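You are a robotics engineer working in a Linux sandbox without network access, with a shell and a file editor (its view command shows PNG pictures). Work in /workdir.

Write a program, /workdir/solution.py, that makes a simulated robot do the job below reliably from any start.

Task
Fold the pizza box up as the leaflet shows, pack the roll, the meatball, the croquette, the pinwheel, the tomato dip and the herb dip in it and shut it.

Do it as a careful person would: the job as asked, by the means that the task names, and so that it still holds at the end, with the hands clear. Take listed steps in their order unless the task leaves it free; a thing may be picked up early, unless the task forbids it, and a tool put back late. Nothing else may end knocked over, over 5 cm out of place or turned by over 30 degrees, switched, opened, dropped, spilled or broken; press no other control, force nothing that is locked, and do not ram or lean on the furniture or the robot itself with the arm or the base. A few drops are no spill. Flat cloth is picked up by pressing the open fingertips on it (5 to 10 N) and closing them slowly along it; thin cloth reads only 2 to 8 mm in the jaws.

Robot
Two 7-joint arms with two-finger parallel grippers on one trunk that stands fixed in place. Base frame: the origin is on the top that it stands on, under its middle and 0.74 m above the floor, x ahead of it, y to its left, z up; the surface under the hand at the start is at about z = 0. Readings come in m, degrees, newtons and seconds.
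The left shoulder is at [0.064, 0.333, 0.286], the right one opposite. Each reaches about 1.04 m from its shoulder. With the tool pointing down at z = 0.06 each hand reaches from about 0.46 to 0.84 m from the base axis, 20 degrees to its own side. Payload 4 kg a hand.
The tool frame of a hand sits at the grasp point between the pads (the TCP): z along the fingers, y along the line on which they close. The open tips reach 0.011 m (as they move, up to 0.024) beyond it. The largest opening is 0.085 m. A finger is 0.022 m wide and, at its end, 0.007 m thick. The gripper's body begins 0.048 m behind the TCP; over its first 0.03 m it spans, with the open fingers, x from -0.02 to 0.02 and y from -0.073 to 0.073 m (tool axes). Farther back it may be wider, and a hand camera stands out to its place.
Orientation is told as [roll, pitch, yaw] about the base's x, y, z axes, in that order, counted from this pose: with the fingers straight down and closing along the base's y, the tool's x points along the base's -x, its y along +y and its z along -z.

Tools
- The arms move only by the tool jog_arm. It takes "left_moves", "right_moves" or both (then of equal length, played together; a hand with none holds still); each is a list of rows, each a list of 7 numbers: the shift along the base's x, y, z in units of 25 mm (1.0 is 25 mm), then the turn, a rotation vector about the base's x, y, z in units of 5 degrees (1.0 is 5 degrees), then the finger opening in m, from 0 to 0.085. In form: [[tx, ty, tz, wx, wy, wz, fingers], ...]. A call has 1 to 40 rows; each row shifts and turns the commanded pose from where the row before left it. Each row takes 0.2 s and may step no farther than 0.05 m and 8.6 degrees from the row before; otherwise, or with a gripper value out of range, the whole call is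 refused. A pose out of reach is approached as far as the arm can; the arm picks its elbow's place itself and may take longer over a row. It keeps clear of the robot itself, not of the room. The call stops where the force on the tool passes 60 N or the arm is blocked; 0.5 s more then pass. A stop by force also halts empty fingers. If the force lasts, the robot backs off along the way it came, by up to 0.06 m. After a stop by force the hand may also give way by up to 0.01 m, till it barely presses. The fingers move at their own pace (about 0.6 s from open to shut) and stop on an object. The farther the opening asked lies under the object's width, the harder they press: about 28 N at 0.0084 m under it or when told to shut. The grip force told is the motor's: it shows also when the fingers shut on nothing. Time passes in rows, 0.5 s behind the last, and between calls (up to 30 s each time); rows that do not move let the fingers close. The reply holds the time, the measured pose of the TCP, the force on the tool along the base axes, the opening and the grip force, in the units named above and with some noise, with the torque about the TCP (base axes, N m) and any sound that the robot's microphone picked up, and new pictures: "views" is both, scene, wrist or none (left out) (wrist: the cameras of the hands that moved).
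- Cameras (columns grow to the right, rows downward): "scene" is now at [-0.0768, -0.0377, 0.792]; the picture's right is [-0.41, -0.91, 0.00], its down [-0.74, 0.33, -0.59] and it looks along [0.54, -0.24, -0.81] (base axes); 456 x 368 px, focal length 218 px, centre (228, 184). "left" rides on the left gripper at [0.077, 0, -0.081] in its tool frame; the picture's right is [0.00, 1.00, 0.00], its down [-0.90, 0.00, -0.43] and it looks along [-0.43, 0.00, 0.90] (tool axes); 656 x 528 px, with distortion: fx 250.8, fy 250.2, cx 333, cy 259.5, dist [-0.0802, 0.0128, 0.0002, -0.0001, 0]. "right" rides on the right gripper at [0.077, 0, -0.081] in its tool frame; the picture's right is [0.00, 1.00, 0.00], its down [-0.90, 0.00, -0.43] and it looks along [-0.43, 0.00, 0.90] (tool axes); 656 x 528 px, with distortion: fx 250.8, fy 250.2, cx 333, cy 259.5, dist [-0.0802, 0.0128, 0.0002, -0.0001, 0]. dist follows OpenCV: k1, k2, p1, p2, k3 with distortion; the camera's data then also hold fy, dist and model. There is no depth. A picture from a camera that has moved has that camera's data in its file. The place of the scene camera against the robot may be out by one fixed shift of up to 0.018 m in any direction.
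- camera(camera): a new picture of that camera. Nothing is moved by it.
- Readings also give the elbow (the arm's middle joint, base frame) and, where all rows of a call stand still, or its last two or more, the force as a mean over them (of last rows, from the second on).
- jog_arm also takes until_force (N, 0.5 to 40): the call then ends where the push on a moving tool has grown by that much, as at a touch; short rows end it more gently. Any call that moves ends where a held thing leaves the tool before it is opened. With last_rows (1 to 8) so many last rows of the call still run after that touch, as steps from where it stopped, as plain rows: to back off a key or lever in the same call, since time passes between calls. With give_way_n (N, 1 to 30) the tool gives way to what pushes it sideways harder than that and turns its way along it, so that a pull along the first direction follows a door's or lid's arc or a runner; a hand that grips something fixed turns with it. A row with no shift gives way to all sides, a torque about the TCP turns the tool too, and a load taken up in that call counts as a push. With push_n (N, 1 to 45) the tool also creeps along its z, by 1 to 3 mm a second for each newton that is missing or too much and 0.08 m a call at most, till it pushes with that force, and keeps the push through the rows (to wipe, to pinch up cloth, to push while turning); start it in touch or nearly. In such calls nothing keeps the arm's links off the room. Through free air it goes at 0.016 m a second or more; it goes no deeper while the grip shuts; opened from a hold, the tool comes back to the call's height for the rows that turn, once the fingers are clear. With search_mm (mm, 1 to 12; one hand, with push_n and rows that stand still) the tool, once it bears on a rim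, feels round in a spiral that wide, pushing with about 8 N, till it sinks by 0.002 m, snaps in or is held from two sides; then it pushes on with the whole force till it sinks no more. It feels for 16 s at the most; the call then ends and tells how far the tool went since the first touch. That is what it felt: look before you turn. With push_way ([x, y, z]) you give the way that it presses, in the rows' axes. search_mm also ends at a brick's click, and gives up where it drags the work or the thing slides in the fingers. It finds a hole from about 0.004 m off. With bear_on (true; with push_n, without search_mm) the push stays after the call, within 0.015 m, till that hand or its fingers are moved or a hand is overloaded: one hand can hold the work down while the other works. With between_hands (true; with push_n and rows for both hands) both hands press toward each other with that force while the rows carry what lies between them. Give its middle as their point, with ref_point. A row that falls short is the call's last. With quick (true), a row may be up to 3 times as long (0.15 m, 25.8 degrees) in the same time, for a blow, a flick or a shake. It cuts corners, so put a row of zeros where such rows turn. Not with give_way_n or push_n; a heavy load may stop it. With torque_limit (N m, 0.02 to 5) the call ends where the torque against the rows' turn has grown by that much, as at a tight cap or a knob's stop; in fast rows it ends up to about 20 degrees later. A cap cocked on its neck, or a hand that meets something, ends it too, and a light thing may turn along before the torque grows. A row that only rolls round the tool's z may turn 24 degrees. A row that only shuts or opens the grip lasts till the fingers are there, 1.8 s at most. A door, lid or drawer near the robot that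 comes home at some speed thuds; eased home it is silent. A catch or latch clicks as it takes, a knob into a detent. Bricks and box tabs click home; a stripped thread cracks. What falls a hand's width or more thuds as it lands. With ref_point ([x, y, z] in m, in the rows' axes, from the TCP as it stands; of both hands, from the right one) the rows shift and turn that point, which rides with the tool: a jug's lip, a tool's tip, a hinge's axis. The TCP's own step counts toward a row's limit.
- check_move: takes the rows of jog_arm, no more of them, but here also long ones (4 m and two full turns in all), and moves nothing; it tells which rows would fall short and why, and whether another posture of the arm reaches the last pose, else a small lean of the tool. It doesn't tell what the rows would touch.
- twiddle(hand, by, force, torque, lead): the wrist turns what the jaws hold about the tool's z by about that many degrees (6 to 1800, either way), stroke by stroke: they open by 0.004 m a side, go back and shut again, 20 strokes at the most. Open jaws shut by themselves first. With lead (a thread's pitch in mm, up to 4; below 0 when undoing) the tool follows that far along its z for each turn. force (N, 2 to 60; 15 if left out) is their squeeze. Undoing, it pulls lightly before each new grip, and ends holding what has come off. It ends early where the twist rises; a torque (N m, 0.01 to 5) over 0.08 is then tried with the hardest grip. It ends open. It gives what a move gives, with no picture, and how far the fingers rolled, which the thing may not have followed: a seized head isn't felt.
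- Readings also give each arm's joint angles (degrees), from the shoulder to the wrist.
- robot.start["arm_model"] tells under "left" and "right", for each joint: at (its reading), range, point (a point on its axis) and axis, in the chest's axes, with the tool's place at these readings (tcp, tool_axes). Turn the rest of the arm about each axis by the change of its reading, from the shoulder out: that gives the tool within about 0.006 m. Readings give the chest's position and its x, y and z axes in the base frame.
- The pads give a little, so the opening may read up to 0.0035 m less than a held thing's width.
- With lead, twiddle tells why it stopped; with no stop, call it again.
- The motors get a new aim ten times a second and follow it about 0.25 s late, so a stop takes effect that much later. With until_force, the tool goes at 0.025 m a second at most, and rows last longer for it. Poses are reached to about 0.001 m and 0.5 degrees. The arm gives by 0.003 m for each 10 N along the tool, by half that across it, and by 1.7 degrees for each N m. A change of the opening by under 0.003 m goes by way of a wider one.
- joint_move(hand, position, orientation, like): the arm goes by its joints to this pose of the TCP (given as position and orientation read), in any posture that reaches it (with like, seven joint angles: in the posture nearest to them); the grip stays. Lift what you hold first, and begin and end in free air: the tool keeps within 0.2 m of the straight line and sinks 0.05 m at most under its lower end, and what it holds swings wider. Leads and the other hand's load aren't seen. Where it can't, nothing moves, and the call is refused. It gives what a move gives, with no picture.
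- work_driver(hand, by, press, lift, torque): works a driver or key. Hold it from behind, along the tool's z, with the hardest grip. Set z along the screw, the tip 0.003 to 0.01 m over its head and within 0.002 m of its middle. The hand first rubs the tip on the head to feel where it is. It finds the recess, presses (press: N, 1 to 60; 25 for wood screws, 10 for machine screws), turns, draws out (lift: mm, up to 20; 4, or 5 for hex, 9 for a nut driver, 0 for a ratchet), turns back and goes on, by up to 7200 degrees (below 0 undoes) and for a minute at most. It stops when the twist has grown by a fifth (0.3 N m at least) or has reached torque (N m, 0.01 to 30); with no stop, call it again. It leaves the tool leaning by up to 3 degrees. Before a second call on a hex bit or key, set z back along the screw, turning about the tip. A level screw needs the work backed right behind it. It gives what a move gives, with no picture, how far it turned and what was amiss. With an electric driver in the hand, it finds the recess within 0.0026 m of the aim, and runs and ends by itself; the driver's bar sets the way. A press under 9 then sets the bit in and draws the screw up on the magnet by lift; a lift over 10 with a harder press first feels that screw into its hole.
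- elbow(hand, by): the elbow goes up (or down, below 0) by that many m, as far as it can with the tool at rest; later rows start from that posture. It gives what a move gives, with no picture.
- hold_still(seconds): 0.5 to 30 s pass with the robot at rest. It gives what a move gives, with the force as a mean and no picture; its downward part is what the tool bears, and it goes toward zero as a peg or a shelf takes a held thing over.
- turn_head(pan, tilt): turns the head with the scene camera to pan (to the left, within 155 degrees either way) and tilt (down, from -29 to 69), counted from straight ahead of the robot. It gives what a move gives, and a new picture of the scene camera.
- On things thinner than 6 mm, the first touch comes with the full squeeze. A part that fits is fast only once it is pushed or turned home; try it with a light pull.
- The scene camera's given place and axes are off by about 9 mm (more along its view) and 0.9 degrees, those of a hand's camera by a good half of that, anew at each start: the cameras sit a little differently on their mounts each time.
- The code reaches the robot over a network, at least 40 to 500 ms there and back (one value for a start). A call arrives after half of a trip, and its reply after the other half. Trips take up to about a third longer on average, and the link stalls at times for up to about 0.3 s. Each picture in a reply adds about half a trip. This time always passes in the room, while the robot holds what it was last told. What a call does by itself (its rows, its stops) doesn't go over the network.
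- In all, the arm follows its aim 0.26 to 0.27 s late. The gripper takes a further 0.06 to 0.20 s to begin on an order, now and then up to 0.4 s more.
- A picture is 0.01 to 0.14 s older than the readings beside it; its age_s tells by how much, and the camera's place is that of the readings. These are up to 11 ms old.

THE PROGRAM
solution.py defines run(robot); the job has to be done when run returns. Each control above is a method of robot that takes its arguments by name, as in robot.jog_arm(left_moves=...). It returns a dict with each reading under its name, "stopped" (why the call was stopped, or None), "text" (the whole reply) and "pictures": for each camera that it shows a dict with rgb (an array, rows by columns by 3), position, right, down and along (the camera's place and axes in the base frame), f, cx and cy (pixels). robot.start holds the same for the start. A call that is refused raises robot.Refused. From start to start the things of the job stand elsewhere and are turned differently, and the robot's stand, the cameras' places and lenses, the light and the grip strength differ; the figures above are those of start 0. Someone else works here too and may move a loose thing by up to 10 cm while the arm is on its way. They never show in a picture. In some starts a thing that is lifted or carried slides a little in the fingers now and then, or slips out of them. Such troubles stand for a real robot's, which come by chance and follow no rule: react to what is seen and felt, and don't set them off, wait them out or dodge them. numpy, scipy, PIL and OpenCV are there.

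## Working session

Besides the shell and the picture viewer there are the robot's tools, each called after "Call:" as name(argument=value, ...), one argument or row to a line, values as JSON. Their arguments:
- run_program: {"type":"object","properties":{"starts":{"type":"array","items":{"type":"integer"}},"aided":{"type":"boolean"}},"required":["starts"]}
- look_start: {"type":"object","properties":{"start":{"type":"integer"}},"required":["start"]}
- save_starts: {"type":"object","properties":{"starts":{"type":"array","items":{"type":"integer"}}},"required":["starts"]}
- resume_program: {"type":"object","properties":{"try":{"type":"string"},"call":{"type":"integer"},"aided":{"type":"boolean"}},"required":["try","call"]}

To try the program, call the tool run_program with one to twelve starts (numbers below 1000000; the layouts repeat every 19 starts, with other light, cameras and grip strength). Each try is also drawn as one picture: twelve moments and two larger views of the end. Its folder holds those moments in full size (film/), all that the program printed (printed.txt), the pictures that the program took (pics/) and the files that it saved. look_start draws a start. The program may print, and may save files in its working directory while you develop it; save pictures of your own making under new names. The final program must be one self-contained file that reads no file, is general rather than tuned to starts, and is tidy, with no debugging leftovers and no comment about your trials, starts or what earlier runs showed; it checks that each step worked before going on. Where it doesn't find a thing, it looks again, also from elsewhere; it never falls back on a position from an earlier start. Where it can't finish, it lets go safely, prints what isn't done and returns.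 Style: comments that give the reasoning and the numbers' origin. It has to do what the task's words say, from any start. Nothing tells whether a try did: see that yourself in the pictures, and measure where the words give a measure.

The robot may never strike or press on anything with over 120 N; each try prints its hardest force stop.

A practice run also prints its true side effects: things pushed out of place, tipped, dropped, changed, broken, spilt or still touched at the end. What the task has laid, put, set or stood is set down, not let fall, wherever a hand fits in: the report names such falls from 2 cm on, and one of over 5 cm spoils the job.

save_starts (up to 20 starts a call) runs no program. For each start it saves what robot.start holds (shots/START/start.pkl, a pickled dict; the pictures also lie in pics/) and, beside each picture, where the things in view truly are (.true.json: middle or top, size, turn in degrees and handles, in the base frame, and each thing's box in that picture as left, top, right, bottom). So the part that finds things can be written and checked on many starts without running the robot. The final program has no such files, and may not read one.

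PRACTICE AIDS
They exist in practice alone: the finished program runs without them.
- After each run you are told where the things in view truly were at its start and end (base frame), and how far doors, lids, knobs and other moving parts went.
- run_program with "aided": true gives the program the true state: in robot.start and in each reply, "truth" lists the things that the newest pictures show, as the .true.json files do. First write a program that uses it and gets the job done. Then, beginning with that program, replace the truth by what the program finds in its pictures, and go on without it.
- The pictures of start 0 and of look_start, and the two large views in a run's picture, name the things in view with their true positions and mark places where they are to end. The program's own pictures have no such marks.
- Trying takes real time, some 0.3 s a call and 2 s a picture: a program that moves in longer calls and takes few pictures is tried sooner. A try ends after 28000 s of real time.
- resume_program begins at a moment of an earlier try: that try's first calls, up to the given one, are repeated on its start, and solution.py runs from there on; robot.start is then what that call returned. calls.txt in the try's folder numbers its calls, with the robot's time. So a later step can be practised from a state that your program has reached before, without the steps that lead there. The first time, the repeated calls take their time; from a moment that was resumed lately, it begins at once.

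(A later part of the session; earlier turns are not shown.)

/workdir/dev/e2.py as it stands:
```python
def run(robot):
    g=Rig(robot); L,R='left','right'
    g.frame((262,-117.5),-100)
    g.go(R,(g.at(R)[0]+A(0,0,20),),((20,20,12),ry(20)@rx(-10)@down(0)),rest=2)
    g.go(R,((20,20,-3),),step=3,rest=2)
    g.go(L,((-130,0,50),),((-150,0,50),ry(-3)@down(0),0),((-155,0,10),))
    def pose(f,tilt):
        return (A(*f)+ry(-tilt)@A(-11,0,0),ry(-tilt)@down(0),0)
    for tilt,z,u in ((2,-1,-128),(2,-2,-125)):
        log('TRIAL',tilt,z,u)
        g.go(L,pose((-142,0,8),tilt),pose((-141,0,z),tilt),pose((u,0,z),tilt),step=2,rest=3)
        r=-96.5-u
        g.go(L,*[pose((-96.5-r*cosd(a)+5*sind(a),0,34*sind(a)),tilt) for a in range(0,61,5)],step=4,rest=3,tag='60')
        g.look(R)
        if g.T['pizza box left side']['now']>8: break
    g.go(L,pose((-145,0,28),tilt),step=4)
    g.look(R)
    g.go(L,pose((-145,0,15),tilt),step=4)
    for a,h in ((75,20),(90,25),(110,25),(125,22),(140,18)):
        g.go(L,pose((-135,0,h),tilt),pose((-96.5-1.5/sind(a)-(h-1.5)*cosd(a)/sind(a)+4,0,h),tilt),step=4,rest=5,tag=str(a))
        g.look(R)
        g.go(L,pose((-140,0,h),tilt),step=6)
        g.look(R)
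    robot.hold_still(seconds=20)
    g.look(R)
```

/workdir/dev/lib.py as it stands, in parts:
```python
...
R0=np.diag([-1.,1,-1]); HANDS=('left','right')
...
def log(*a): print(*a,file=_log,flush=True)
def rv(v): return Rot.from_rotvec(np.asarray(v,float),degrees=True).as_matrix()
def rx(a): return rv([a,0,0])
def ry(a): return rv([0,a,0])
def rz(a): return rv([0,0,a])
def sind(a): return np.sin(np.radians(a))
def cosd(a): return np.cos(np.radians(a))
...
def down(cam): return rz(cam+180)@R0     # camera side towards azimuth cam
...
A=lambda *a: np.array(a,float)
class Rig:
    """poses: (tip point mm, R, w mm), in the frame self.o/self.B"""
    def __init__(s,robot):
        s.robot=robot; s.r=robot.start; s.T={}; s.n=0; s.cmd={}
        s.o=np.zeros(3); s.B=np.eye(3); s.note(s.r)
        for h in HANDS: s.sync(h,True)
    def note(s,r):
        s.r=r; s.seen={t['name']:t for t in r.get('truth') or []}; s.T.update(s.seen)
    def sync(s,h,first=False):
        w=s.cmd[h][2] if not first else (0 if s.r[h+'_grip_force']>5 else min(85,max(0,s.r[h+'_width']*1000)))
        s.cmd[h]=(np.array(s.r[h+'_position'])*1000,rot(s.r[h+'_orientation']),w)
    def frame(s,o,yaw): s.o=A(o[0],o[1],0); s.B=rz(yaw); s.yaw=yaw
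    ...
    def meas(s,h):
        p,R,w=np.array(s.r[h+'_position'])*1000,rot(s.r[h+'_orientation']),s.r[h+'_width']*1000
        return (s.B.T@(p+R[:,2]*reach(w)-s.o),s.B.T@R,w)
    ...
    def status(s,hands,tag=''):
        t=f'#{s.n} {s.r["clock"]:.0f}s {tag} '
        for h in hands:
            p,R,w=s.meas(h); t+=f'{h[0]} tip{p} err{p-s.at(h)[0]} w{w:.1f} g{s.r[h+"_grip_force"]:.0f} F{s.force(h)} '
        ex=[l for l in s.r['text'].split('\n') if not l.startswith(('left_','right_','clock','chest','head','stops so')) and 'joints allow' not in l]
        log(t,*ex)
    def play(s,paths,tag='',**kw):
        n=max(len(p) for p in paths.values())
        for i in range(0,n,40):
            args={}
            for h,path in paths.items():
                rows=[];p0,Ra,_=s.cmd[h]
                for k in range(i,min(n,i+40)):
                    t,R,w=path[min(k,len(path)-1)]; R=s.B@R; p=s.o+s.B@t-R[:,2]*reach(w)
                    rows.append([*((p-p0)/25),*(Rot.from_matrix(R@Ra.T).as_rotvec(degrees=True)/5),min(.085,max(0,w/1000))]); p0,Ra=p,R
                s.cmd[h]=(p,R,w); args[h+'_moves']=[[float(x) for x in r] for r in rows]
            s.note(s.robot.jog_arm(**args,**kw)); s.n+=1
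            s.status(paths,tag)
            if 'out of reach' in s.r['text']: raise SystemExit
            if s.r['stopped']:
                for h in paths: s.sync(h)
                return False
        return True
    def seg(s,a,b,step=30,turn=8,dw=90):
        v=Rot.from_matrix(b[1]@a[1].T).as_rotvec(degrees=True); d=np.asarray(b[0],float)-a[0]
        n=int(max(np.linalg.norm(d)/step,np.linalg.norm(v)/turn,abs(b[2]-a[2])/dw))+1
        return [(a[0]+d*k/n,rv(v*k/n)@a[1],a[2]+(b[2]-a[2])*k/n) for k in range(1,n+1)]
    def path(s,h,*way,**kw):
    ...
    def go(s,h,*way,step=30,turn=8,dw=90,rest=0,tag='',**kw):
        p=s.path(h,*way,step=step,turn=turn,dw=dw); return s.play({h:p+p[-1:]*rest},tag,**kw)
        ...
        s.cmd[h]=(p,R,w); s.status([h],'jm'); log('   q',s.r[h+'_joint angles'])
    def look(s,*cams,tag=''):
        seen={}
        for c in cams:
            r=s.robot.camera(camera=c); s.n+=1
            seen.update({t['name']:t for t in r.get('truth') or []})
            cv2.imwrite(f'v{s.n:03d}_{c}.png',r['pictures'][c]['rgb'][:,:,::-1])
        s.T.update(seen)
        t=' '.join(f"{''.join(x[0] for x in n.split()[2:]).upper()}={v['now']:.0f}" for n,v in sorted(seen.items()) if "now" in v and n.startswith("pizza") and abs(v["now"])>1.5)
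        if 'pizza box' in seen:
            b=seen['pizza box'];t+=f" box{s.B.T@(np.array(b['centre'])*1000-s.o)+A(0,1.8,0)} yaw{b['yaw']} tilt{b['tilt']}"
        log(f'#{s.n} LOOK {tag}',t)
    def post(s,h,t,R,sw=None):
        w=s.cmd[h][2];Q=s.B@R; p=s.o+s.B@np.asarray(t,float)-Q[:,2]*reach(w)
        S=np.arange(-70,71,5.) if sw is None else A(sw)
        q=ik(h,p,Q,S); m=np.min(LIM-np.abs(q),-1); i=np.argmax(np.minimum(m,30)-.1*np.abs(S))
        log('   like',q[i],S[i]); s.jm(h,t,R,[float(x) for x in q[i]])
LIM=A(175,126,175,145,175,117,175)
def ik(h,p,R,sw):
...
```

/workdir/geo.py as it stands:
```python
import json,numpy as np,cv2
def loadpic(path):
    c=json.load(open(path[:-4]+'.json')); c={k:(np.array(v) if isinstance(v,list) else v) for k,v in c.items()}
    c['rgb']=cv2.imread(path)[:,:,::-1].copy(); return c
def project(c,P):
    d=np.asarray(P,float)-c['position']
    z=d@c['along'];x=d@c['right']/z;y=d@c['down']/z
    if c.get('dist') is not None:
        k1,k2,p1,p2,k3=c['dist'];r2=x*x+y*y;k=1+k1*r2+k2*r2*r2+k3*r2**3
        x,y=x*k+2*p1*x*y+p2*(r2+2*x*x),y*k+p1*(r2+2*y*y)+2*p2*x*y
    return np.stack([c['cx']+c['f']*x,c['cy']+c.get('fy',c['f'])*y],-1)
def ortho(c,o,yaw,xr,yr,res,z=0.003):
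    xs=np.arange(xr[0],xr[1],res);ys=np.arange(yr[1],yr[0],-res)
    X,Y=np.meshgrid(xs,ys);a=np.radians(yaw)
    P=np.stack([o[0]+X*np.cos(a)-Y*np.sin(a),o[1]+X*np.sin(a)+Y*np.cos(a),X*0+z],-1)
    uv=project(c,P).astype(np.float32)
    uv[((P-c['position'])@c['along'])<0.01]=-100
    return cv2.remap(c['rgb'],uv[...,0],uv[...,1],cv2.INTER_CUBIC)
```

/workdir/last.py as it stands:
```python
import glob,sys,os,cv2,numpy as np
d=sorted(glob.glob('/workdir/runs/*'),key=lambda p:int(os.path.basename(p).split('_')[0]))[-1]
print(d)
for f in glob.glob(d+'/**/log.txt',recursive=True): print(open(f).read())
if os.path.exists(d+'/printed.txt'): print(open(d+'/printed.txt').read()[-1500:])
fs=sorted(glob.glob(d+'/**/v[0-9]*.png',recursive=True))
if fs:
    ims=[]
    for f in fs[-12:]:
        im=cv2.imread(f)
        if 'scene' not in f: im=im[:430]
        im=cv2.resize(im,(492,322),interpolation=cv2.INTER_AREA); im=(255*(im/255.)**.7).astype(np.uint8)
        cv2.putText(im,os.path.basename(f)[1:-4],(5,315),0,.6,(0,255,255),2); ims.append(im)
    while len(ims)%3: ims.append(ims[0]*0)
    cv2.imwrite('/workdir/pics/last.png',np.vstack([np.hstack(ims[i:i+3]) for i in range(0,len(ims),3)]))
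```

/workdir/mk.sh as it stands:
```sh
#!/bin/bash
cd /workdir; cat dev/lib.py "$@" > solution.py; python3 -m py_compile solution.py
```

```bash
cd /workdir; python3 last.py
```

```text
/workdir/runs/010_start11
#1 56s  r tip[20.5 21.7  6.7] err[ 0.5  1.7 -5.3] w0.0 g16 F[1.  0.1 3.7] 
#2 59s  r tip[20.5 21.5  5.6] err[0.5 1.5 8.6] w0.0 g12 F[ 6.8  1.2 46.4] 
#3 63s  l tip[-153.6    0.1    8.3] err[ 1.4  0.1 -1.7] w0.2 g18 F[-0.3 -0.5 -0.2] 
TRIAL 2 -1 -128
#4 67s  l tip[-140.5    2.2    2.5] err[-1.6  2.2  3.9] w0.2 g12 F[-5.6 -0.4  9.9] 
#5 71s 60 l tip[-117.9    1.    29.2] err[1.  1.  0.1] w0.2 g18 F[ 0.4  0.1 -0.3] 
#6 LOOK   box[-7.7 -3.6  1. ] yaw-101.0 tilt0
TRIAL 2 -2 -125
#7 80s  l tip[-137.9    3.2    2.5] err[-1.9  3.2  4.8] w0.2 g12 F[-6.1  0.1 12.3] 
#8 84s 60 l tip[-117.     1.4   29.2] err[0.4 1.4 0.1] w0.2 g18 F[-0.2 -0.4  0. ] 
#9 LOOK   box[-7.7 -3.6  1. ] yaw-101.0 tilt0
#10 87s  l tip[-155.7    2.4   28.4] err[0.3 2.4 0.8] w0.2 g18 F[0.  0.3 0.4] 
#11 LOOK   box[-7.7 -3.6  1. ] yaw-101.0 tilt0
#12 90s  l tip[-155.7    2.2   15.2] err[0.3 2.2 0.6] w0.2 g18 F[-0.2  0.3 -0.8] 
#13 94s 75 l tip[-110.1    2.4   20.5] err[-0.1  2.4  0.9] w0.2 g18 F[-0.7  0.9 -0.1] 
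#14 LOOK   box[-7.7 -3.6  1. ] yaw-101.0 tilt0
#15 96s  l tip[-151.9    1.7   20.4] err[-0.9  1.7  0.8] w0.2 g18 F[-0.7 -0.5 -0.5] 
#16 LOOK   box[-7.7 -3.6  1. ] yaw-101.0 tilt0
#17 101s 90 l tip[-104.1    2.8   26. ] err[0.9 2.8 1.4] w0.2 g18 F[-0.7  0.3 -0.1] 
#18 LOOK   box[-7.7 -3.6  1. ] yaw-101.0 tilt0
#19 104s  l tip[-151.4    2.8   25.9] err[-0.5  2.8  1.3] w0.2 g17 F[ 0.4 -0.4  0.2] 
#20 LOOK   box[-7.7 -3.6  1. ] yaw-101.0 tilt0
#21 110s 110 l tip[-96.5   2.6  25.6] err[0.  2.6 1. ] w0.2 g18 F[0.2 0.1 0.2] 
#22 LOOK   box[-7.7 -3.6  1. ] yaw-101.0 tilt0
#23 113s  l tip[-150.8    1.7   25.8] err[0.1 1.7 1.2] w0.2 g18 F[-0.   0.7 -0.2] 
#24 LOOK   box[-7.7 -3.6  1. ] yaw-101.0 tilt0
#25 118s 125 l tip[-90.3   1.1  22.4] err[0.6 1.1 0.8] w0.2 g18 F[ 0.4  0.7 -0.5] 
#26 LOOK   box[-7.7 -3.6  1. ] yaw-101.0 tilt0
#27 122s  l tip[-151.4    1.5   21.9] err[-0.4  1.5  0.3] w0.2 g18 F[-0.   0.8 -1. ] 
#28 LOOK   box[-7.7 -3.6  1. ] yaw-101.0 tilt0
#29 128s 140 l tip[-87.2   1.2  19. ] err[-1.   1.2  1.4] w0.2 g18 F[-0.1 -0.6  0.4] 
#30 LOOK   box[-7.7 -3.6  1. ] yaw-101.0 tilt0
#31 131s  l tip[-151.9    0.6   18.2] err[-0.9  0.6  0.6] w0.2 g18 F[ 0.3 -0.4 -0.4] 
#32 LOOK   box[-7.7 -3.6  1. ] yaw-101.0 tilt0
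#33 LOOK   box[-8.7 -3.8  1. ] yaw-101.0 tilt0
```

```bash
cd /workdir; python3 - <<'E'
s=open('/workdir/dev/lib.py').read()
s=s.replace("""        return [(a[0]+d*k/n,rv(v*k/n)@a[1],a[2]+(b[2]-a[2])*k/n) for k in range(1,n+1)]""",
"""        ts=np.arange(1,n+1)/n
        if step>6:
            n=max(int(n*1.5+.5),int(np.sqrt(np.linalg.norm(d)/1.5)+1),int(np.sqrt(np.linalg.norm(v)*1.5)+1)); ts=np.arange(1,n+1)/n; ts=ts*ts*(3-2*ts)
        return [(a[0]+d*t,rv(v*t)@a[1],a[2]+(b[2]-a[2])*t) for t in ts]""")
s=s.replace("""        log(f'#{s.n} LOOK {tag}',t)
""","""        log(f'#{s.n} LOOK {tag}',t)
        if fix:
            P=[(A(0,0),seen['pizza box inside']['top']),(A(0,-1.75),b['centre'])]+[(A(*v),seen['pizza box '+n]['pivot']) for n,v in (('left side',(-96.5,-1.75)),('right side',(96.5,-1.75)),('front wall',(0,-78.2)),('back wall',(0,74.7))) if 'pizza box '+n in seen]
            a=np.array([p[0] for p in P]);c=np.array([p[1][:2] for p in P])*1000
            ys=b['yaw']+np.linspace(-.5,.5,21); e=[np.var(c-a@rz(y)[:2,:2].T,0).sum()+.1*(y-b['yaw'])**2 for y in ys]; y=ys[np.argmin(e)]
            s.frame((c-a@rz(y)[:2,:2].T).mean(0),y)
""").replace("def look(s,*cams,tag=''):","def look(s,*cams,tag='',fix=False):")
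open('/workdir/dev/lib.py','w').write(s)
s=open('/workdir/dev/e2.py').read()
s=s.replace("    g.go(L,((-130,0,50),),","    g.look(R,fix=True)\n    g.go(L,((-130,0,50),),")
s=s.replace("    g.go(L,pose((-145,0,28)","    else: return\n    g.go(L,pose((-145,0,28)")
open('/workdir/dev/e2.py','w').write(s)
E
./mk.sh dev/e2.py
```

```text
(no output)
```

Call:
resume_program(
  try="006_start11",
  call=22,
  aided=true,
)

```text
start 11: the program ran to its end; ended at 145 s after 32 calls; force stops 0; side effects: pizza box is still touched; picture: runs/011_start11/film.png
truly, at the start (base frame, m): pizza box middle [0.195, -0.081, 0.002], turned -107.0 degrees; roll middle [0.205, 0.095, 0.019], turned -23.0 degrees; pizza box inside top [0.197, -0.082, 0.003], turned -107.0 degrees; meatball middle [0.227, 0.164, 0.019], turned -23.0 degrees; croquette middle [0.129, 0.119, 0.017], turned -23.0 degrees; pinwheel middle [0.151, 0.188, 0.014], turned -23.0 degrees; tomato dip middle [0.204, -0.409, 0.015], turned 6.0 degrees; herb dip middle [0.278, -0.312, 0.015], turned -162.0 degrees; pizza box leaflet middle [0.494, 0.236, 0.133], turned -99.0 degrees; pizza box left lid wing middle [0.409, -0.034, 0.002], turned to 0.0 degrees (shut 90.0, open 0.0); pizza box left back ear middle [0.321, 0.002, 0.002], turned to 0.0 degrees (shut 90.0, open 0.0); pizza box right lid wing middle [0.347, -0.239, 0.002], turned to 0.0 degrees (shut 90.0, open 0.0); pizza box lid flap middle [0.459, -0.161, 0.002], turned to 0.0 degrees (shut 90.0, open 0.0); pizza box left side middle [0.229, 0.03, 0.002], turned to 0.0 degrees (shut 90.0, open 0.0); pizza box lid middle [0.375, -0.136, 0.002], turned to 0.0 degrees (shut 90.0, open 0.0); baking tray middle [0.178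, 0.142, 0.006], turned 72.0 degrees
truly, at the end (base frame, m): pizza box middle [0.259, -0.113, 0.001], turned -100.0 degrees; roll middle [0.205, 0.095, 0.019], turned -23.0 degrees; pizza box inside top [0.261, -0.113, 0.003], turned -100.0 degrees; meatball middle [0.227, 0.164, 0.019], turned -23.0 degrees; croquette middle [0.129, 0.119, 0.017], turned -23.0 degrees; pinwheel middle [0.151, 0.188, 0.014], turned -23.0 degrees; tomato dip middle [0.204, -0.409, 0.015], turned 6.0 degrees; herb dip middle [0.278, -0.312, 0.015], turned -162.0 degrees; pizza box left side middle [0.28, 0.001, 0.009], turned to 22.7 degrees (shut 90.0, open 0.0); pizza box back wall middle [0.354, -0.13, 0.001], turned to 0.2 degrees (shut 90.0, open 0.0); pizza box right side middle [0.238, -0.227, 0.002], turned to 0.3 degrees (shut 90.0, open 0.0); pizza box left back ear middle [0.374, -0.017, 0.009], turned to 0.7 degrees (shut 90.0, open 0.0); pizza box right back ear middle [0.333, -0.244, 0.002], turned to 0.4 degrees (shut 90.0, open 0.0); pizza box left front ear middle [0.183, 0.018, 0.009], turned to -0.0 degrees (shut 90.0, open 0.0); pizza box front wall middle [0.164, -0.095, 0.002], turned to 0.1 degrees (shut 90.0, open 0.0); pizza box right front ear middle [0.142, -0.21, 0.002], turned to 0.0 degrees (shut 90.0, open 0.0)
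truly, parts that move: pizza box left lid wing turns from 90 (shut) to 0 (open) degrees: 0 at the start, 0 to 0 on the way, 0 at the end; pizza box left back ear turns from 90 (shut) to 0 (open) degrees: 0 at the start, 0 to 0.7 on the way, 0.7 at the end; pizza box right lid wing turns from 90 (shut) to 0 (open) degrees: 0 at the start, 0 to 0.1 on the way, 0.1 at the end; pizza box lid flap turns from 90 (shut) to 0 (open) degrees: 0 at the start, 0 to 0 on the way, 0 at the end; pizza box left side turns from 90 (shut) to 0 (open) degrees: 0 at the start, 0 to 61.3 on the way, 22.7 at the end; pizza box lid turns from 90 (shut) to 0 (open) degrees: 0 at the start, 0 to 0 on the way, 0 at the end; pizza box right back ear turns from 90 (shut) to 0 (open) degrees: 0.3 at the start, 0.3 to 0.4 on the way, 0.4 at the end; pizza box right side turns from 90 (shut) to 0 (open) degrees: 0.2 at the start, 0.2 to 0.3 on the way, 0.3 at the end
```

```bash
cd /workdir; python3 last.py
```

```text
/workdir/runs/011_start11
#1 58s  r tip[21.  19.9  6.7] err[ 1.  -0.1 -5.3] w0.0 g16 F[0.8 0.5 3.6] 
#2 60s  r tip[20.9 19.7  5.6] err[ 0.9 -0.3  8.6] w0.0 g12 F[ 5.9  0.4 47.2] 
#3 LOOK   box[-4.1 -1.   1. ] yaw-101.0 tilt0
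#4 68s  l tip[-154.1    1.    10. ] err[0.9 1.  0. ] w0.0 g18 F[0.4 0.7 0. ] 
TRIAL 2 -1 -128
#5 72s  l tip[-147.3    2.4   -0.1] err[-8.3  2.4  1.3] w0.0 g12 F[-14.3   2.9   4.9] 
#6 76s 60 l tip[-126.4    1.9   34.9] err[-7.5  1.9  5.8] w0.0 g13 F[-15.2  -1.4  18.3] 
#7 LOOK  LS=61 box[-0.  -0.5  1. ] yaw-100.0 tilt0
#8 79s  l tip[-155.7    2.9   28. ] err[0.3 2.9 0.4] w0.0 g18 F[-0.7 -0.1 -0.6] 
#9 LOOK  LS=30 box[-0.  -0.5  1. ] yaw-100.0 tilt0
#10 81s  l tip[-156.3    1.5   15.2] err[-0.3  1.5  0.6] w0.0 g18 F[ 0.9 -0.1  0.1] 
#11 85s 75 l tip[-109.1    1.6   20.6] err[0.9 1.6 1. ] w0.0 g18 F[-0.5  0.7 -0.6] 
#12 LOOK  LS=28 box[-0.  -0.5  1. ] yaw-100.0 tilt0
#13 88s  l tip[-150.9    2.4   20.9] err[0.1 2.4 1.3] w0.0 g17 F[-0.5  0.6  0.1] 
#14 LOOK  LS=26 box[-0.  -0.5  1. ] yaw-100.0 tilt0
#15 93s 90 l tip[-104.1    2.1   25.2] err[0.8 2.1 0.6] w0.0 g18 F[-0.8  0.4 -0.1] 
#16 LOOK  LS=26 box[-0.  -0.5  1. ] yaw-100.0 tilt0
#17 96s  l tip[-150.7    1.1   26.1] err[0.2 1.1 1.5] w0.0 g17 F[-0.8 -0.4  0.1] 
#18 LOOK  LS=26 box[-0.  -0.5  1. ] yaw-100.0 tilt0
#19 101s 110 l tip[-96.4   1.1  25.8] err[0.1 1.1 1.2] w0.0 g17 F[0.4 0.2 1.1] 
#20 LOOK  LS=26 box[-0.  -0.5  1. ] yaw-100.0 tilt0
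#21 105s  l tip[-151.7    1.7   25.3] err[-0.7  1.7  0.7] w0.0 g18 F[-0.3 -0.1  0. ] 
#22 LOOK  LS=26 box[-0.  -0.5  1. ] yaw-100.0 tilt0
#23 110s 125 l tip[-90.1   2.   22.4] err[0.9 2.  0.8] w0.0 g18 F[-0.5 -0.1 -0.5] 
#24 LOOK  LS=26 box[-0.  -0.5  1. ] yaw-100.0 tilt0
#25 114s  l tip[-150.1    2.3   23.5] err[0.9 2.3 1.9] w0.0 g18 F[ 0.2  0.5 -0.2] 
#26 LOOK  LS=26 box[-0.  -0.5  1. ] yaw-100.0 tilt0
#27 120s 140 l tip[-86.4   2.   18.7] err[-0.3  2.   1.1] w0.0 g18 F[-0.5 -0.1  0.7] 
#28 LOOK  LS=23 box[-0.  -0.5  1. ] yaw-100.0 tilt0
#29 123s  l tip[-151.7    2.9   18.8] err[-0.7  2.9  1.2] w0.0 g18 F[-0.6  0.5 -0.4] 
#30 LOOK  LS=23 box[-0.  -0.5  1. ] yaw-100.0 tilt0
#31 LOOK  LS=23 box[-0.  -0.5  1. ] yaw-100.0 tilt0
```

```bash
cd /workdir; python3 - <<'E'
s=open('/workdir/dev/lib.py').read()
s=s.replace("""        for h in HANDS: s.sync(h,True)
""","""        for h in HANDS: s.sync(h,True)
        s.hist={}
        if RESUME: s.n,s.cmd,s.o,s.B,s.yaw,s.T=pickle.loads(RESUME)
    def keep(s):
        s.hist[s.n]=pickle.dumps((s.n,s.cmd,s.o,s.B,getattr(s,'yaw',0),{})); pickle.dump(s.hist,open('hist.pkl','wb'))
""")
s=s.replace("        log(t,*ex)\n","        log(t,*[e[:110] for e in ex]); s.keep()\n")
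s=s.replace("                for h in paths: s.sync(h)\n","                for h in paths: s.sync(h)\n                s.keep()\n")
s=s.replace("mean(0),y)\n","mean(0),y)\n        s.keep()\n")
open('/workdir/dev/lib.py','w').write(s)
E
cat > mk.sh <<'E'
#!/bin/bash
cd /workdir; python3 - "$@" <<'P'
import sys,pickle,glob
a=sys.argv[1:]; r=None
if len(a)>1: r=pickle.load(open(glob.glob(f'runs/{a[1]}*/**/hist.pkl',recursive=True)[0],'rb'))[int(a[2])]
open('solution.py','w').write(f'RESUME={r!r}\n'+open('dev/lib.py').read()+open(a[0]).read())
P
python3 -m py_compile solution.py
E
tail -3 runs/011_start11/calls.txt; head -3 runs/011_start11/calls.txt
cat > dev/e3.py <<'E'
def run(robot):
    g=Rig(robot); L,R='left','right'; g.n=54
    p,Q,w=g.cmd[R]; g.cmd[R]=(p-A(0,0,15.6),Q,w)
    g.look(R,fix=True)
    def pose(f,tilt):
        return (A(*f)+ry(-tilt)@A(-11,0,0),ry(-tilt)@down(0),0)
    tilt=30
    g.go(L,pose((-145,0,25),tilt),pose((-140,0,13),tilt))
    for a in (60,75,90,105,120,135,150):
        r=30
        g.go(L,pose((-135,0,13),tilt),*[pose((-96.5-r*cosd(b)-1.5*sind(b),0,1.5+r*sind(b)-1.5*cosd(b)),tilt) for b in range(30,a+1,15)],step=6,rest=5,tag=str(a))
        g.look(R)
        g.go(L,*[pose((-96.5-r*cosd(b)-1.5*sind(b),0,1.5+r*sind(b)-1.5*cosd(b)),tilt) for b in range(a,29,-15)],pose((-140,0,13),tilt),step=6)
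        g.look(R)
    robot.hold_still(seconds=30); g.n+=1
    g.look(R)
E
./mk.sh dev/e3.py
```

```text
52 123.3 s camera
53 144.3 s hold_still
54 144.7 s camera
1 5.0 s jog_arm
2 6.8 s jog_arm
3 8.2 s jog_arm
```

Call:
resume_program(
  try="011_start11",
  call=54,
  aided=true,
)

```text
start 11: the program ran to its end; ended at 243 s after 32 calls; force stops 0; side effects: pizza box is still touched; picture: runs/012_start11/film.png
truly, at the start (base frame, m): pizza box middle [0.195, -0.081, 0.002], turned -107.0 degrees; roll middle [0.205, 0.095, 0.019], turned -23.0 degrees; pizza box inside top [0.197, -0.082, 0.003], turned -107.0 degrees; meatball middle [0.227, 0.164, 0.019], turned -23.0 degrees; croquette middle [0.129, 0.119, 0.017], turned -23.0 degrees; pinwheel middle [0.151, 0.188, 0.014], turned -23.0 degrees; tomato dip middle [0.204, -0.409, 0.015], turned 6.0 degrees; herb dip middle [0.278, -0.312, 0.015], turned -162.0 degrees; pizza box leaflet middle [0.494, 0.236, 0.133], turned -99.0 degrees; pizza box left lid wing middle [0.409, -0.034, 0.002], turned to 0.0 degrees (shut 90.0, open 0.0); pizza box left back ear middle [0.321, 0.002, 0.002], turned to 0.0 degrees (shut 90.0, open 0.0); pizza box right lid wing middle [0.347, -0.239, 0.002], turned to 0.0 degrees (shut 90.0, open 0.0); pizza box lid flap middle [0.459, -0.161, 0.002], turned to 0.0 degrees (shut 90.0, open 0.0); pizza box left side middle [0.229, 0.03, 0.002], turned to 0.0 degrees (shut 90.0, open 0.0); pizza box lid middle [0.375, -0.136, 0.002], turned to 0.0 degrees (shut 90.0, open 0.0); baking tray middle [0.178, 0.142, 0.006], turned 72.0 degrees
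truly, at the end (base frame, m): pizza box middle [0.259, -0.112, 0.001], turned -100.0 degrees; roll middle [0.205, 0.095, 0.019], turned -23.0 degrees; pizza box inside top [0.261, -0.113, 0.003], turned -100.0 degrees; meatball middle [0.227, 0.164, 0.019], turned -23.0 degrees; croquette middle [0.129, 0.119, 0.017], turned -23.0 degrees; pinwheel middle [0.151, 0.188, 0.014], turned -23.0 degrees; tomato dip middle [0.204, -0.409, 0.015], turned 6.0 degrees; herb dip middle [0.278, -0.312, 0.015], turned -162.0 degrees; pizza box left side middle [0.277, -0.014, 0.021], turned to 80.3 degrees (shut 90.0, open 0.0); pizza box back wall middle [0.354, -0.13, 0.001], turned to 0.3 degrees (shut 90.0, open 0.0); pizza box right side middle [0.238, -0.227, 0.002], turned to 0.3 degrees (shut 90.0, open 0.0); pizza box right back ear middle [0.333, -0.244, 0.002], turned to 0.5 degrees (shut 90.0, open 0.0); pizza box left back ear middle [0.372, -0.03, 0.021], turned to -3.0 degrees (shut 90.0, open 0.0); pizza box left front ear middle [0.181, 0.005, 0.021], turned to -3.0 degrees (shut 90.0, open 0.0); pizza box front wall middle [0.164, -0.095, 0.002], turned to 0.1 degrees (shut 90.0, open 0.0); baking tray middle [0.178, 0.142, 0.006], turned 72.0 degrees
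truly, parts that move: pizza box left lid wing turns from 90 (shut) to 0 (open) degrees: 0 at the start, 0 to 0 on the way, 0 at the end; pizza box left back ear turns from 90 (shut) to 0 (open) degrees: 0 at the start, -16.1 to 0.7 on the way, -3 at the end; pizza box right lid wing turns from 90 (shut) to 0 (open) degrees: 0 at the start, 0 to 0.1 on the way, 0.1 at the end; pizza box lid flap turns from 90 (shut) to 0 (open) degrees: 0 at the start, 0 to 0 on the way, 0 at the end; pizza box left side turns from 90 (shut) to 0 (open) degrees: 0 at the start, 0 to 141.9 on the way, 80.3 at the end; pizza box lid turns from 90 (shut) to 0 (open) degrees: 0 at the start, 0 to 0 on the way, 0 at the end; pizza box right back ear turns from 90 (shut) to 0 (open) degrees: 0.3 at the start, 0.3 to 0.5 on the way, 0.5 at the end; pizza box right side turns from 90 (shut) to 0 (open) degrees: 0.2 at the start, 0.2 to 0.3 on the way, 0.3 at the end
```

```bash
cd /workdir; python3 last.py
```

```text
/workdir/runs/012_start11
#55 LOOK  LS=23 box[ 259.  -111.2    1. ] yaw-100.0 tilt0
#56 148s  l tip[-149.7    0.8    7.1] err[-0.2  0.8 -0.4] w0.0 g18 F[-0.5  0.2 -0.2] 
#57 151s 60 l tip[-123.2   -0.3   20.3] err[-0.9 -0.3 -0.9] w0.0 g12 F[-2.5  0.1 -3.9] 
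#58 LOOK  LS=58 box[ 0.3 -0.3  1. ] yaw-100.0 tilt0
#59 154s  l tip[-149.5   -0.6    8.1] err[-0.  -0.6  0.6] w0.0 g18 F[-0.4 -0.2  0.4] 
#60 LOOK  LS=31 box[ 0.3 -0.3  1. ] yaw-100.0 tilt0
#61 158s 75 l tip[-116.9   -0.1   23.6] err[-1.7 -0.1 -1. ] w0.0 g12 F[-5.6  0.4 -0.6] 
#62 LOOK  LS=72 box[ 0.3 -0.3  1. ] yaw-100.0 tilt0
#63 162s  l tip[-149.5   -0.7    7.6] err[ 0.  -0.7  0.1] w0.0 g18 F[0.2 0.5 0.5] 
#64 LOOK  LS=37 box[ 0.3 -0.3  1. ] yaw-100.0 tilt0
#65 166s 90 l tip[-109.3   -1.5   25.9] err[-1.7 -1.5 -0.1] w0.0 g12 F[-4.2 -0.8 -1.8] 
#66 LOOK  LS=86 box[ 0.3 -0.3  1. ] yaw-100.0 tilt0
#67 170s  l tip[-149.5   -0.6    6.9] err[-0.  -0.6 -0.6] w0.0 g18 F[-0.1 -0.  -0.7] 
#68 LOOK  LS=45 box[ 0.3 -0.3  1. ] yaw-100.0 tilt0
#69 175s 105 l tip[-102.1   -0.4   25.4] err[-2.3 -0.4  0.1] w0.0 g12 F[-4.4  0.1 -0.6] 
#70 LOOK  LS=100 box[ 0.3 -0.3  1. ] yaw-100.0 tilt0
#71 179s  l tip[-148.7   -0.9    8.3] err[ 0.9 -0.9  0.8] w0.0 g18 F[-0.3 -0.2  0. ] 
#72 LOOK  LS=54 box[ 0.3 -0.3  1. ] yaw-100.0 tilt0
#73 184s 120 l tip[-93.6  -0.5  24.2] err[-1.3 -0.5  1.5] w0.0 g12 F[-3.4  0.7  0.2] 
#74 LOOK  LS=116 box[ 0.3 -0.3  1. ] yaw-100.0 tilt0
#75 189s  l tip[-149.1   -1.3    8.2] err[ 0.4 -1.3  0.7] w0.0 g18 F[ 0.1 -0.5  0.6] 
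#76 LOOK  LS=63 box[ 0.3 -0.3  1. ] yaw-100.0 tilt0
#77 195s 135 l tip[-86.8  -0.7  19.5] err[-1.  -0.7  1.2] w0.0 g12 F[-3.5  1.2  1.9] 
#78 LOOK  LS=131 box[-0.7 -0.5  1. ] yaw-100.0 tilt0
#79 200s  l tip[-148.4   -0.7    8.1] err[ 1.1 -0.7  0.6] w0.0 g18 F[ 0.  -0.1  0.2] 
#80 LOOK  LS=73 box[-0.7 -0.5  1. ] yaw-100.0 tilt0
#81 206s 150 l tip[-82.7  -0.4  15.5] err[-1.9 -0.4  3.2] w0.0 g12 F[-6.  -1.   8.1] 
#82 LOOK  LBE=-16 LFE=-16 LS=142 box[-0.7 -0.5  1. ] yaw-100.0 tilt0
#83 211s  l tip[-149.4   -1.3    7.4] err[ 0.1 -1.3 -0.1] w0.0 g18 F[-0.2 -0.2  0.1] 
#84 LOOK  LBE=-3 LFE=-3 LS=80 box[-0.7 -0.5  1. ] yaw-100.0 tilt0
#86 LOOK  LBE=-3 LFE=-3 LS=80 box[-0.7 -0.5  1. ] yaw-100.0 tilt0
```

```bash
cd /workdir
cat > dev/e4.py <<'E'
def run(robot):
    g=Rig(robot); L,R='left','right'
    g.post(R,(400,-100,150),down(-90))
    g.go(R,(None,None,0))
    # left camera looks along -y, level
    Q=rz(-90)@ry(-(90-25.5))@R0
    Q=rv([0,180,0])@Q
    cam=A(400,70,190)
    tip=cam-Q@A(77,0,-81)+Q[:,2]*11
    g.post(L,tip,Q)
    def shot(n):
        r=robot.camera(camera=L); g.n+=1; pickle.dump((r['pictures'][L],g.meas(R)),open(n+'.pkl','wb'))
    shot('shut'); g.go(R,(None,None,40),rest=3); shot('w40'); g.go(R,(None,None,85),rest=3); shot('open')
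    g.go(R,((400,-130,150),down(0),0),rest=3); shot('side')
    for d in ((0,1,0),(-1,0.3,0),(-1,-.7,0)):
        r=robot.check_move(right_moves=[[*(float(x) for x in A(*d)*.4),0,0,0,0]]*40); log(r['text'][:600]); g.n+=1
    g.go(R,((400,-300,250),))
    Q=rz(-75)@Q
    g.post(L,A(420,80,200)-Q@A(77,0,-81)+Q[:,2]*11,Q); shot('post')
E
./mk.sh dev/e4.py
```

```text
(no output)
```

Call:
run_program(
  starts=[17],
  aided=true,
)

```text
start 17: the program crashed; ended at 7 s after 3 calls; force stops 0; side effects: none; picture: runs/013_start17/film.png
truly, at the start (base frame, m): pizza box middle [0.24, -0.305, 0.002], turned 121.0 degrees; roll middle [0.348, -0.679, 0.019], turned -20.0 degrees; pizza box inside top [0.238, -0.306, 0.003], turned 121.0 degrees; meatball middle [0.367, -0.609, 0.019], turned -20.0 degrees; croquette middle [0.271, -0.658, 0.017], turned -20.0 degrees; pinwheel middle [0.29, -0.588, 0.014], turned -20.0 degrees; tomato dip middle [0.362, -0.007, 0.015], turned 10.0 degrees; herb dip middle [0.12, -0.059, 0.015], turned 151.0 degrees; baking tray middle [0.319, -0.633, 0.006], turned 75.0 degrees; pizza box leaflet middle [-0.071, -0.66, 0.133], turned 105.0 degrees; pizza box left lid wing middle [0.131, -0.495, 0.002], turned to 0.0 degrees (shut 90.0, open 0.0); pin wheel middle [0.3, 0.11, 0.006], turned -79.0 degrees; pizza box left back ear middle [0.217, -0.454, 0.002], turned to 0.0 degrees (shut 90.0, open 0.0); pizza box inner wall middle [0.363, -0.232, 0.002], turned to 0.0 degrees (shut 90.0, open 0.0); pin wheel middle [0.3, 0.2, 0.006], turned -90.0 degrees; pizza box wall top middle [0.343, -0.243, 0.002], turned to -0.0 degrees (shut 90.0, open 0.0)
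truly, at the end (base frame, m): pizza box middle [0.24, -0.305, 0.002], turned 121.0 degrees; pizza box inside top [0.238, -0.306, 0.003], turned 121.0 degrees; tomato dip middle [0.362, -0.007, 0.015], turned 10.0 degrees; herb dip middle [0.12, -0.059, 0.015], turned 151.0 degrees; pizza box inner wall middle [0.363, -0.232, 0.002], turned to 0.0 degrees (shut 90.0, open 0.0); pizza box right front ear middle [0.265, -0.155, 0.002], turned to 0.0 degrees (shut 90.0, open 0.0); pizza box wall top middle [0.343, -0.243, 0.002], turned to -0.0 degrees (shut 90.0, open 0.0); pizza box front wall middle [0.323, -0.255, 0.002], turned to -0.0 degrees (shut 90.0, open 0.0); pin wheel middle [0.3, 0.11, 0.006], turned -79.0 degrees; pizza box right side middle [0.18, -0.205, 0.002], turned to 0.0 degrees (shut 90.0, open 0.0); pizza box left front ear middle [0.384, -0.355, 0.002], turned to 0.0 degrees (shut 90.0, open 0.0); pin wheel middle [0.21, 0.11, 0.006], turned -57.0 degrees; pin wheel middle [0.3, 0.2, 0.006], turned -90.0 degrees; pizza box left side middle [0.3, -0.405, 0.002], turned to 0.0 degrees (shut 90.0, open 0.0); pizza box right back ear middle [0.098, -0.254, 0.002], turned to 0.0 degrees (shut 90.0, open 0.0); pin wheel middle [0.12, 0.11, 0.006], turned -35.0 degrees
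truly, parts that move: pizza box left lid wing turns from 90 (shut) to 0 (open) degrees: 0 at the start, 0 to 0 on the way, 0 at the end; pizza box left back ear turns from 90 (shut) to 0 (open) degrees: 0 at the start, 0 to 0 on the way, 0 at the end; pizza box inner wall turns from 90 (shut) to 0 (open) degrees: 0 at the start, 0 to 0 on the way, 0 at the end; pizza box wall top turns from 90 (shut) to 0 (open) degrees: -0 at the start, -0 to -0 on the way, -0 at the end; pizza box right front ear turns from 90 (shut) to 0 (open) degrees: 0 at the start, 0 to 0 on the way, 0 at the end; pizza box front wall turns from 90 (shut) to 0 (open) degrees: -0 at the start, -0 to -0 on the way, -0 at the end; pizza box right side turns from 90 (shut) to 0 (open) degrees: 0 at the start, 0 to 0 on the way, 0 at the end; pizza box left front ear turns from 90 (shut) to 0 (open) degrees: 0 at the start, 0 to 0 on the way, 0 at the end
Traceback (most recent call last):
  File "solution.py", line 129, in run
    g.post(L,tip,Q)
    ~~~~~~^^^^^^^^^
  File "solution.py", line 108, in post
    log('   like',q[i],S[i]); s.jm(h,t,R,[float(x) for x in q[i]])
                              ~~~~^^^^^^^^^^^^^^^^^^^^^^^^^^^^^^^^
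  File "solution.py", line 85, in jm
    s.note(s.robot.joint_move(hand=h,position=list(p/1000),orientation=list(Rot.from_matrix(R@R0.T).as_euler('xyz',degrees=True)),**kw)); s.n+=1
           ~~~~~~~~~~~~~~~~~~^^^^^^^^^^^^^^^^^^^^^^^^^^^^^^^^^^^^^^^^^^^^^^^^^^^^^^^^^^^^^^^^^^^^^^^^^^^^^^^^^^^^^^^^^^^^^^^^^^^^^^^^^^
Refused: it found no way there; nothing moved
```

```bash
cd /workdir; python3 last.py; cat > g.py <<'E'
from geo import *
import pickle,glob
out=[]
for n in ('shut','w40','side','post'):
    f=glob.glob(f'runs/013*/**/{n}.pkl',recursive=True)
    if not f: continue
    c,m=pickle.load(open(f[0],'rb'));t=m[0]
    if n=='post':
        Y,Z=np.meshgrid(np.arange(-480,240,1.5),np.arange(760,-200,-1.5));P=np.stack([Y*0,Y,Z],-1)/1000
    else:
        X,Z=np.meshgrid(np.arange(-70,110,.375),np.arange(220,-20,-.375));P=(t+np.stack([X,X*0+(11 if n!='side' else 7),Z],-1))/1000
    uv=project(c,P).astype(np.float32);im=cv2.remap(c['rgb'],uv[...,0],uv[...,1],cv2.INTER_CUBIC)
    im=(255*(im/255.)**.5).astype(np.uint8)
    if n!='post':
        for x in range(-60,110,20):
            for z in range(0,220,20): cv2.circle(im,(int((x+70)/.375),int((220-z)/.375)),1,(255,0,0),-1)
    else:
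        for y in range(-400,240,100):
            for z in range(0,760,100): cv2.circle(im,(int((y+480)/1.5),int((760-z)/1.5)),1,(255,0,0),-1)
    out.append(im)
cv2.imwrite('pics/g.png',np.hstack(out)[:,:,::-1])
E
python3 g.py
```

```text
/workdir/runs/013_start17
   like [  34.1   23.6   -0.   106.1    0.    50.3 -124.1] 0.0
#1 5s jm r tip[399.9 -99.6 150. ] err[-0.1  0.4 -0. ] w85.2 g0 F[-0.1  1.3  0.5] 
   q [34.3, 23.5, 0.2, 106.2, 0.2, 50.1, -124.3]
#2 7s  r tip[ 400.1 -100.8  149.8] err[ 0.1 -0.8 -0.2] w0.0 g36 F[0.3 1.1 0.5] 
   like [   4.2   85.2  -12.   108.3  -91.5  104.3 -165.1] 15.0

Traceback (most recent call last):
  File "solution.py", line 129, in run
    g.post(L,tip,Q)
    ~~~~~~^^^^^^^^^
  File "solution.py", line 108, in post
    log('   like',q[i],S[i]); s.jm(h,t,R,[float(x) for x in q[i]])
                              ~~~~^^^^^^^^^^^^^^^^^^^^^^^^^^^^^^^^
  File "solution.py", line 85, in jm
    s.note(s.robot.joint_move(hand=h,position=list(p/1000),orientation=list(Rot.from_matrix(R@R0.T).as_euler('xyz',degrees=True)),**kw)); s.n+=1
           ~~~~~~~~~~~~~~~~~~^^^^^^^^^^^^^^^^^^^^^^^^^^^^^^^^^^^^^^^^^^^^^^^^^^^^^^^^^^^^^^^^^^^^^^^^^^^^^^^^^^^^^^^^^^^^^^^^^^^^^^^^^^
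Refused: it found no way there; nothing moved
Traceback (most recent call last):
  File "/workdir/g.py", line 21, in <module>
    cv2.imwrite('pics/g.png',np.hstack(out)[:,:,::-1])
                             ~~~~~~~~~^^^^^
ValueError: need at least one array to concatenate
```

View /workdir/pics/g.png

```text
The path /workdir/pics/g.png does not exist. Please provide a valid path.
```

```bash
cd /workdir; cat > dev/e4.py <<'E'
def run(robot):
    g=Rig(robot); L,R='left','right'
    def shot(n):
        r=robot.camera(camera=L); g.n+=1; pickle.dump((r['pictures'][L],g.meas(R)),open(n+'.pkl','wb'))
    g.post(L,(330,120,200),rz(20)@ry(40)@down(0)); shot('post')
    g.post(L,(150,230,330),rz(45)@ry(45)@down(0)) if 0 else None
    g.post(L,(550,40,250),down(-90))
    Q=rx(80)@down(90)
    g.post(R,(550,0,130),Q)
    g.go(R,(None,None,0),rest=3)
    shot('shut'); g.go(R,(None,None,40),rest=3); shot('w40'); g.go(R,(None,None,85),rest=3); shot('open')
    g.go(R,((550,0,110),rx(80)@down(0),0),rest=3); shot('side')
    g.go(R,((550,-150,110),)); g.post(R,(350,-150,150),down(0));g.post(L,(350,100,150),down(0))
    for d in ((0,1,0),(-1,0.3,0),(-1,-.2,0)):
        r=robot.check_move(right_moves=[[*(float(x) for x in A(*d)*.4),0,0,0,0]]*40); log(r['text'][:500]); g.n+=1
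    g.go(R,((400,-500,250),))
    g.go(L,((330,-300,30),))
    for d in ((-1,-.1,0),(-1,.8,0)):
        r=robot.check_move(left_moves=[[*(float(x) for x in A(*d)*.4),0,0,0,0]]*40); log(r['text'][:500]); g.n+=1
    g.go(L,((250,-130,150),rz(-40)@ry(30)@down(0))); shot('post2')
E
./mk.sh dev/e4.py
python3 - <<'E'
s=open('/workdir/g.py').read()
s=s.replace("013","014").replace("P=(t+np.stack([X,X*0+(11 if n!='side' else 7),Z],-1))/1000","P=(t+(np.stack([X*0+11,X,-Z],-1) if n!='side' else np.stack([X,X*0,-Z],-1))@m[1].T)/1000")
s=s.replace("'side','post')","'side','post','post2')").replace("n=='post'","'post' in n").replace("n!='post'","'post' not in n").replace("P=np.stack([Y*0,Y,Z],-1)/1000","P=(np.stack([Y*0,Y,Z],-1) if n=='post' else np.stack([Y,Y*0,Z],-1))/1000")
open('/workdir/g.py','w').write(s)
E
```

```text
(no output)
```

Call:
run_program(
  starts=[17],
)

```text
start 17: the program ran to its end; ended at 67 s after 24 calls; force stops 0; side effects: none; picture: runs/014_start17/film.png
truly, at the start (base frame, m): pizza box middle [0.24, -0.305, 0.002], turned 121.0 degrees; roll middle [0.348, -0.679, 0.019], turned -20.0 degrees; pizza box inside top [0.238, -0.306, 0.003], turned 121.0 degrees; meatball middle [0.367, -0.609, 0.019], turned -20.0 degrees; croquette middle [0.271, -0.658, 0.017], turned -20.0 degrees; pinwheel middle [0.29, -0.588, 0.014], turned -20.0 degrees; tomato dip middle [0.362, -0.007, 0.015], turned 10.0 degrees; herb dip middle [0.12, -0.059, 0.015], turned 151.0 degrees; baking tray middle [0.319, -0.633, 0.006], turned 75.0 degrees; pizza box leaflet middle [-0.071, -0.66, 0.133], turned 105.0 degrees; pizza box left lid wing middle [0.131, -0.495, 0.002], turned to 0.0 degrees (shut 90.0, open 0.0); pin wheel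 middle [0.3, 0.11, 0.006], turned -79.0 degrees; pizza box left back ear middle [0.217, -0.454, 0.002], turned to 0.0 degrees (shut 90.0, open 0.0); pizza box inner wall middle [0.363, -0.232, 0.002], turned to 0.0 degrees (shut 90.0, open 0.0); pin wheel middle [0.3, 0.2, 0.006], turned -90.0 degrees; pizza box wall top middle [0.343, -0.243, 0.002], turned to -0.0 degrees (shut 90.0, open 0.0)
truly, at the end (base frame, m): pizza box middle [0.24, -0.305, 0.002], turned 121.0 degrees; roll middle [0.348, -0.679, 0.019], turned -20.0 degrees; pizza box inside top [0.238, -0.306, 0.003], turned 121.0 degrees; meatball middle [0.367, -0.609, 0.019], turned -20.0 degrees; croquette middle [0.271, -0.658, 0.017], turned -20.0 degrees; pinwheel middle [0.29, -0.588, 0.014], turned -20.0 degrees; tomato dip middle [0.362, -0.007, 0.015], turned 10.0 degrees; herb dip middle [0.12, -0.059, 0.015], turned 151.0 degrees; pizza box right front ear middle [0.265, -0.155, 0.002], turned to 0.0 degrees (shut 90.0, open 0.0); pizza box right side middle [0.18, -0.205, 0.002], turned to 0.0 degrees (shut 90.0, open 0.0); pizza box front wall middle [0.323, -0.255, 0.002], turned to -0.0 degrees (shut 90.0, open 0.0); pizza box wall top middle [0.343, -0.243, 0.002], turned to -0.0 degrees (shut 90.0, open 0.0); pizza box inner wall middle [0.363, -0.232, 0.002], turned to 0.0 degrees (shut 90.0, open 0.0); pizza box right back ear middle [0.098, -0.254, 0.002], turned to 0.0 degrees (shut 90.0, open 0.0); pizza box back wall middle [0.157, -0.354, 0.002], turned to -0.0 degrees (shut 90.0, open 0.0); pin wheel middle [0.21, 0.11, 0.006], turned -57.0 degrees
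truly, parts that move: pizza box left lid wing turns from 90 (shut) to 0 (open) degrees: 0 at the start, 0 to 0 on the way, 0 at the end; pizza box left back ear turns from 90 (shut) to 0 (open) degrees: 0 at the start, 0 to 0 on the way, 0 at the end; pizza box inner wall turns from 90 (shut) to 0 (open) degrees: 0 at the start, 0 to 0 on the way, 0 at the end; pizza box wall top turns from 90 (shut) to 0 (open) degrees: -0 at the start, -0 to -0 on the way, -0 at the end; pizza box right front ear turns from 90 (shut) to 0 (open) degrees: 0 at the start, 0 to 0 on the way, 0 at the end; pizza box front wall turns from 90 (shut) to 0 (open) degrees: -0 at the start, -0 to -0 on the way, -0 at the end; pizza box left front ear turns from 90 (shut) to 0 (open) degrees: 0 at the start, 0 to 0 on the way, 0 at the end; pizza box left side turns from 90 (shut) to 0 (open) degrees: 0 at the start, 0 to 0 on the way, 0 at the end
```

```bash
cd /workdir; python3 last.py | grep -v '^#\|^   '; python3 g.py
```

```text
/workdir/runs/014_start17
right hand would fall short: row 17, 18, 19, 20, 21, 22, 23, 24, 25, 26, 27, 28, 29, 30, 31, 32, 33, 34, 35, 36, 37, 38, 39, 40 (row 17: the arm would meet the other arm; short by 0.009 m and 0.0 degrees; no clear posture reaches the last pose from here; it does with the tool turned by [0.0, -15.0, 0.0] degrees about the base axes)
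right hand would fall short: row 35, 36, 37, 38, 39, 40 (row 35: the arm would meet the robot's body; short by 0.004 m and 0.0 degrees; no clear posture reaches the last pose from here; it does with the tool turned by [21.0, -21.0, 0.0] degrees about the base axes)
right hand would fall short: row 29, 31, 32, 33, 34, 35, 36, 37, 38, 39, 40 (row 29: joint 4 at its end (1 is at the shoulder); short by 0.01 m and 0.0 degrees; another posture of the arm reaches the last pose)
left hand would fall short: row 17, 18, 19, 20, 21, 22, 23, 24, 25, 26, 27, 28, 29, 30, 31, 32, 33, 34, 35, 36, 37, 38, 39, 40 (row 17: the arm would meet the robot's body; short by 0.01 m and 0.0 degrees; no clear posture reaches the last pose from here; it does with the tool turned by [-11.0, -11.0, 0.0] degrees about the base axes)
left hand would fall short: row 28, 29, 30, 31, 32, 33, 34, 35, 36, 37, 38, 39, 40 (row 28: the arm would meet the robot's body; short by 0.008 m and 0.0 degrees; no clear posture reaches the last pose from here; it does with the tool turned by [-21.0, -21.0, 0.0] degrees about the base axes)
```

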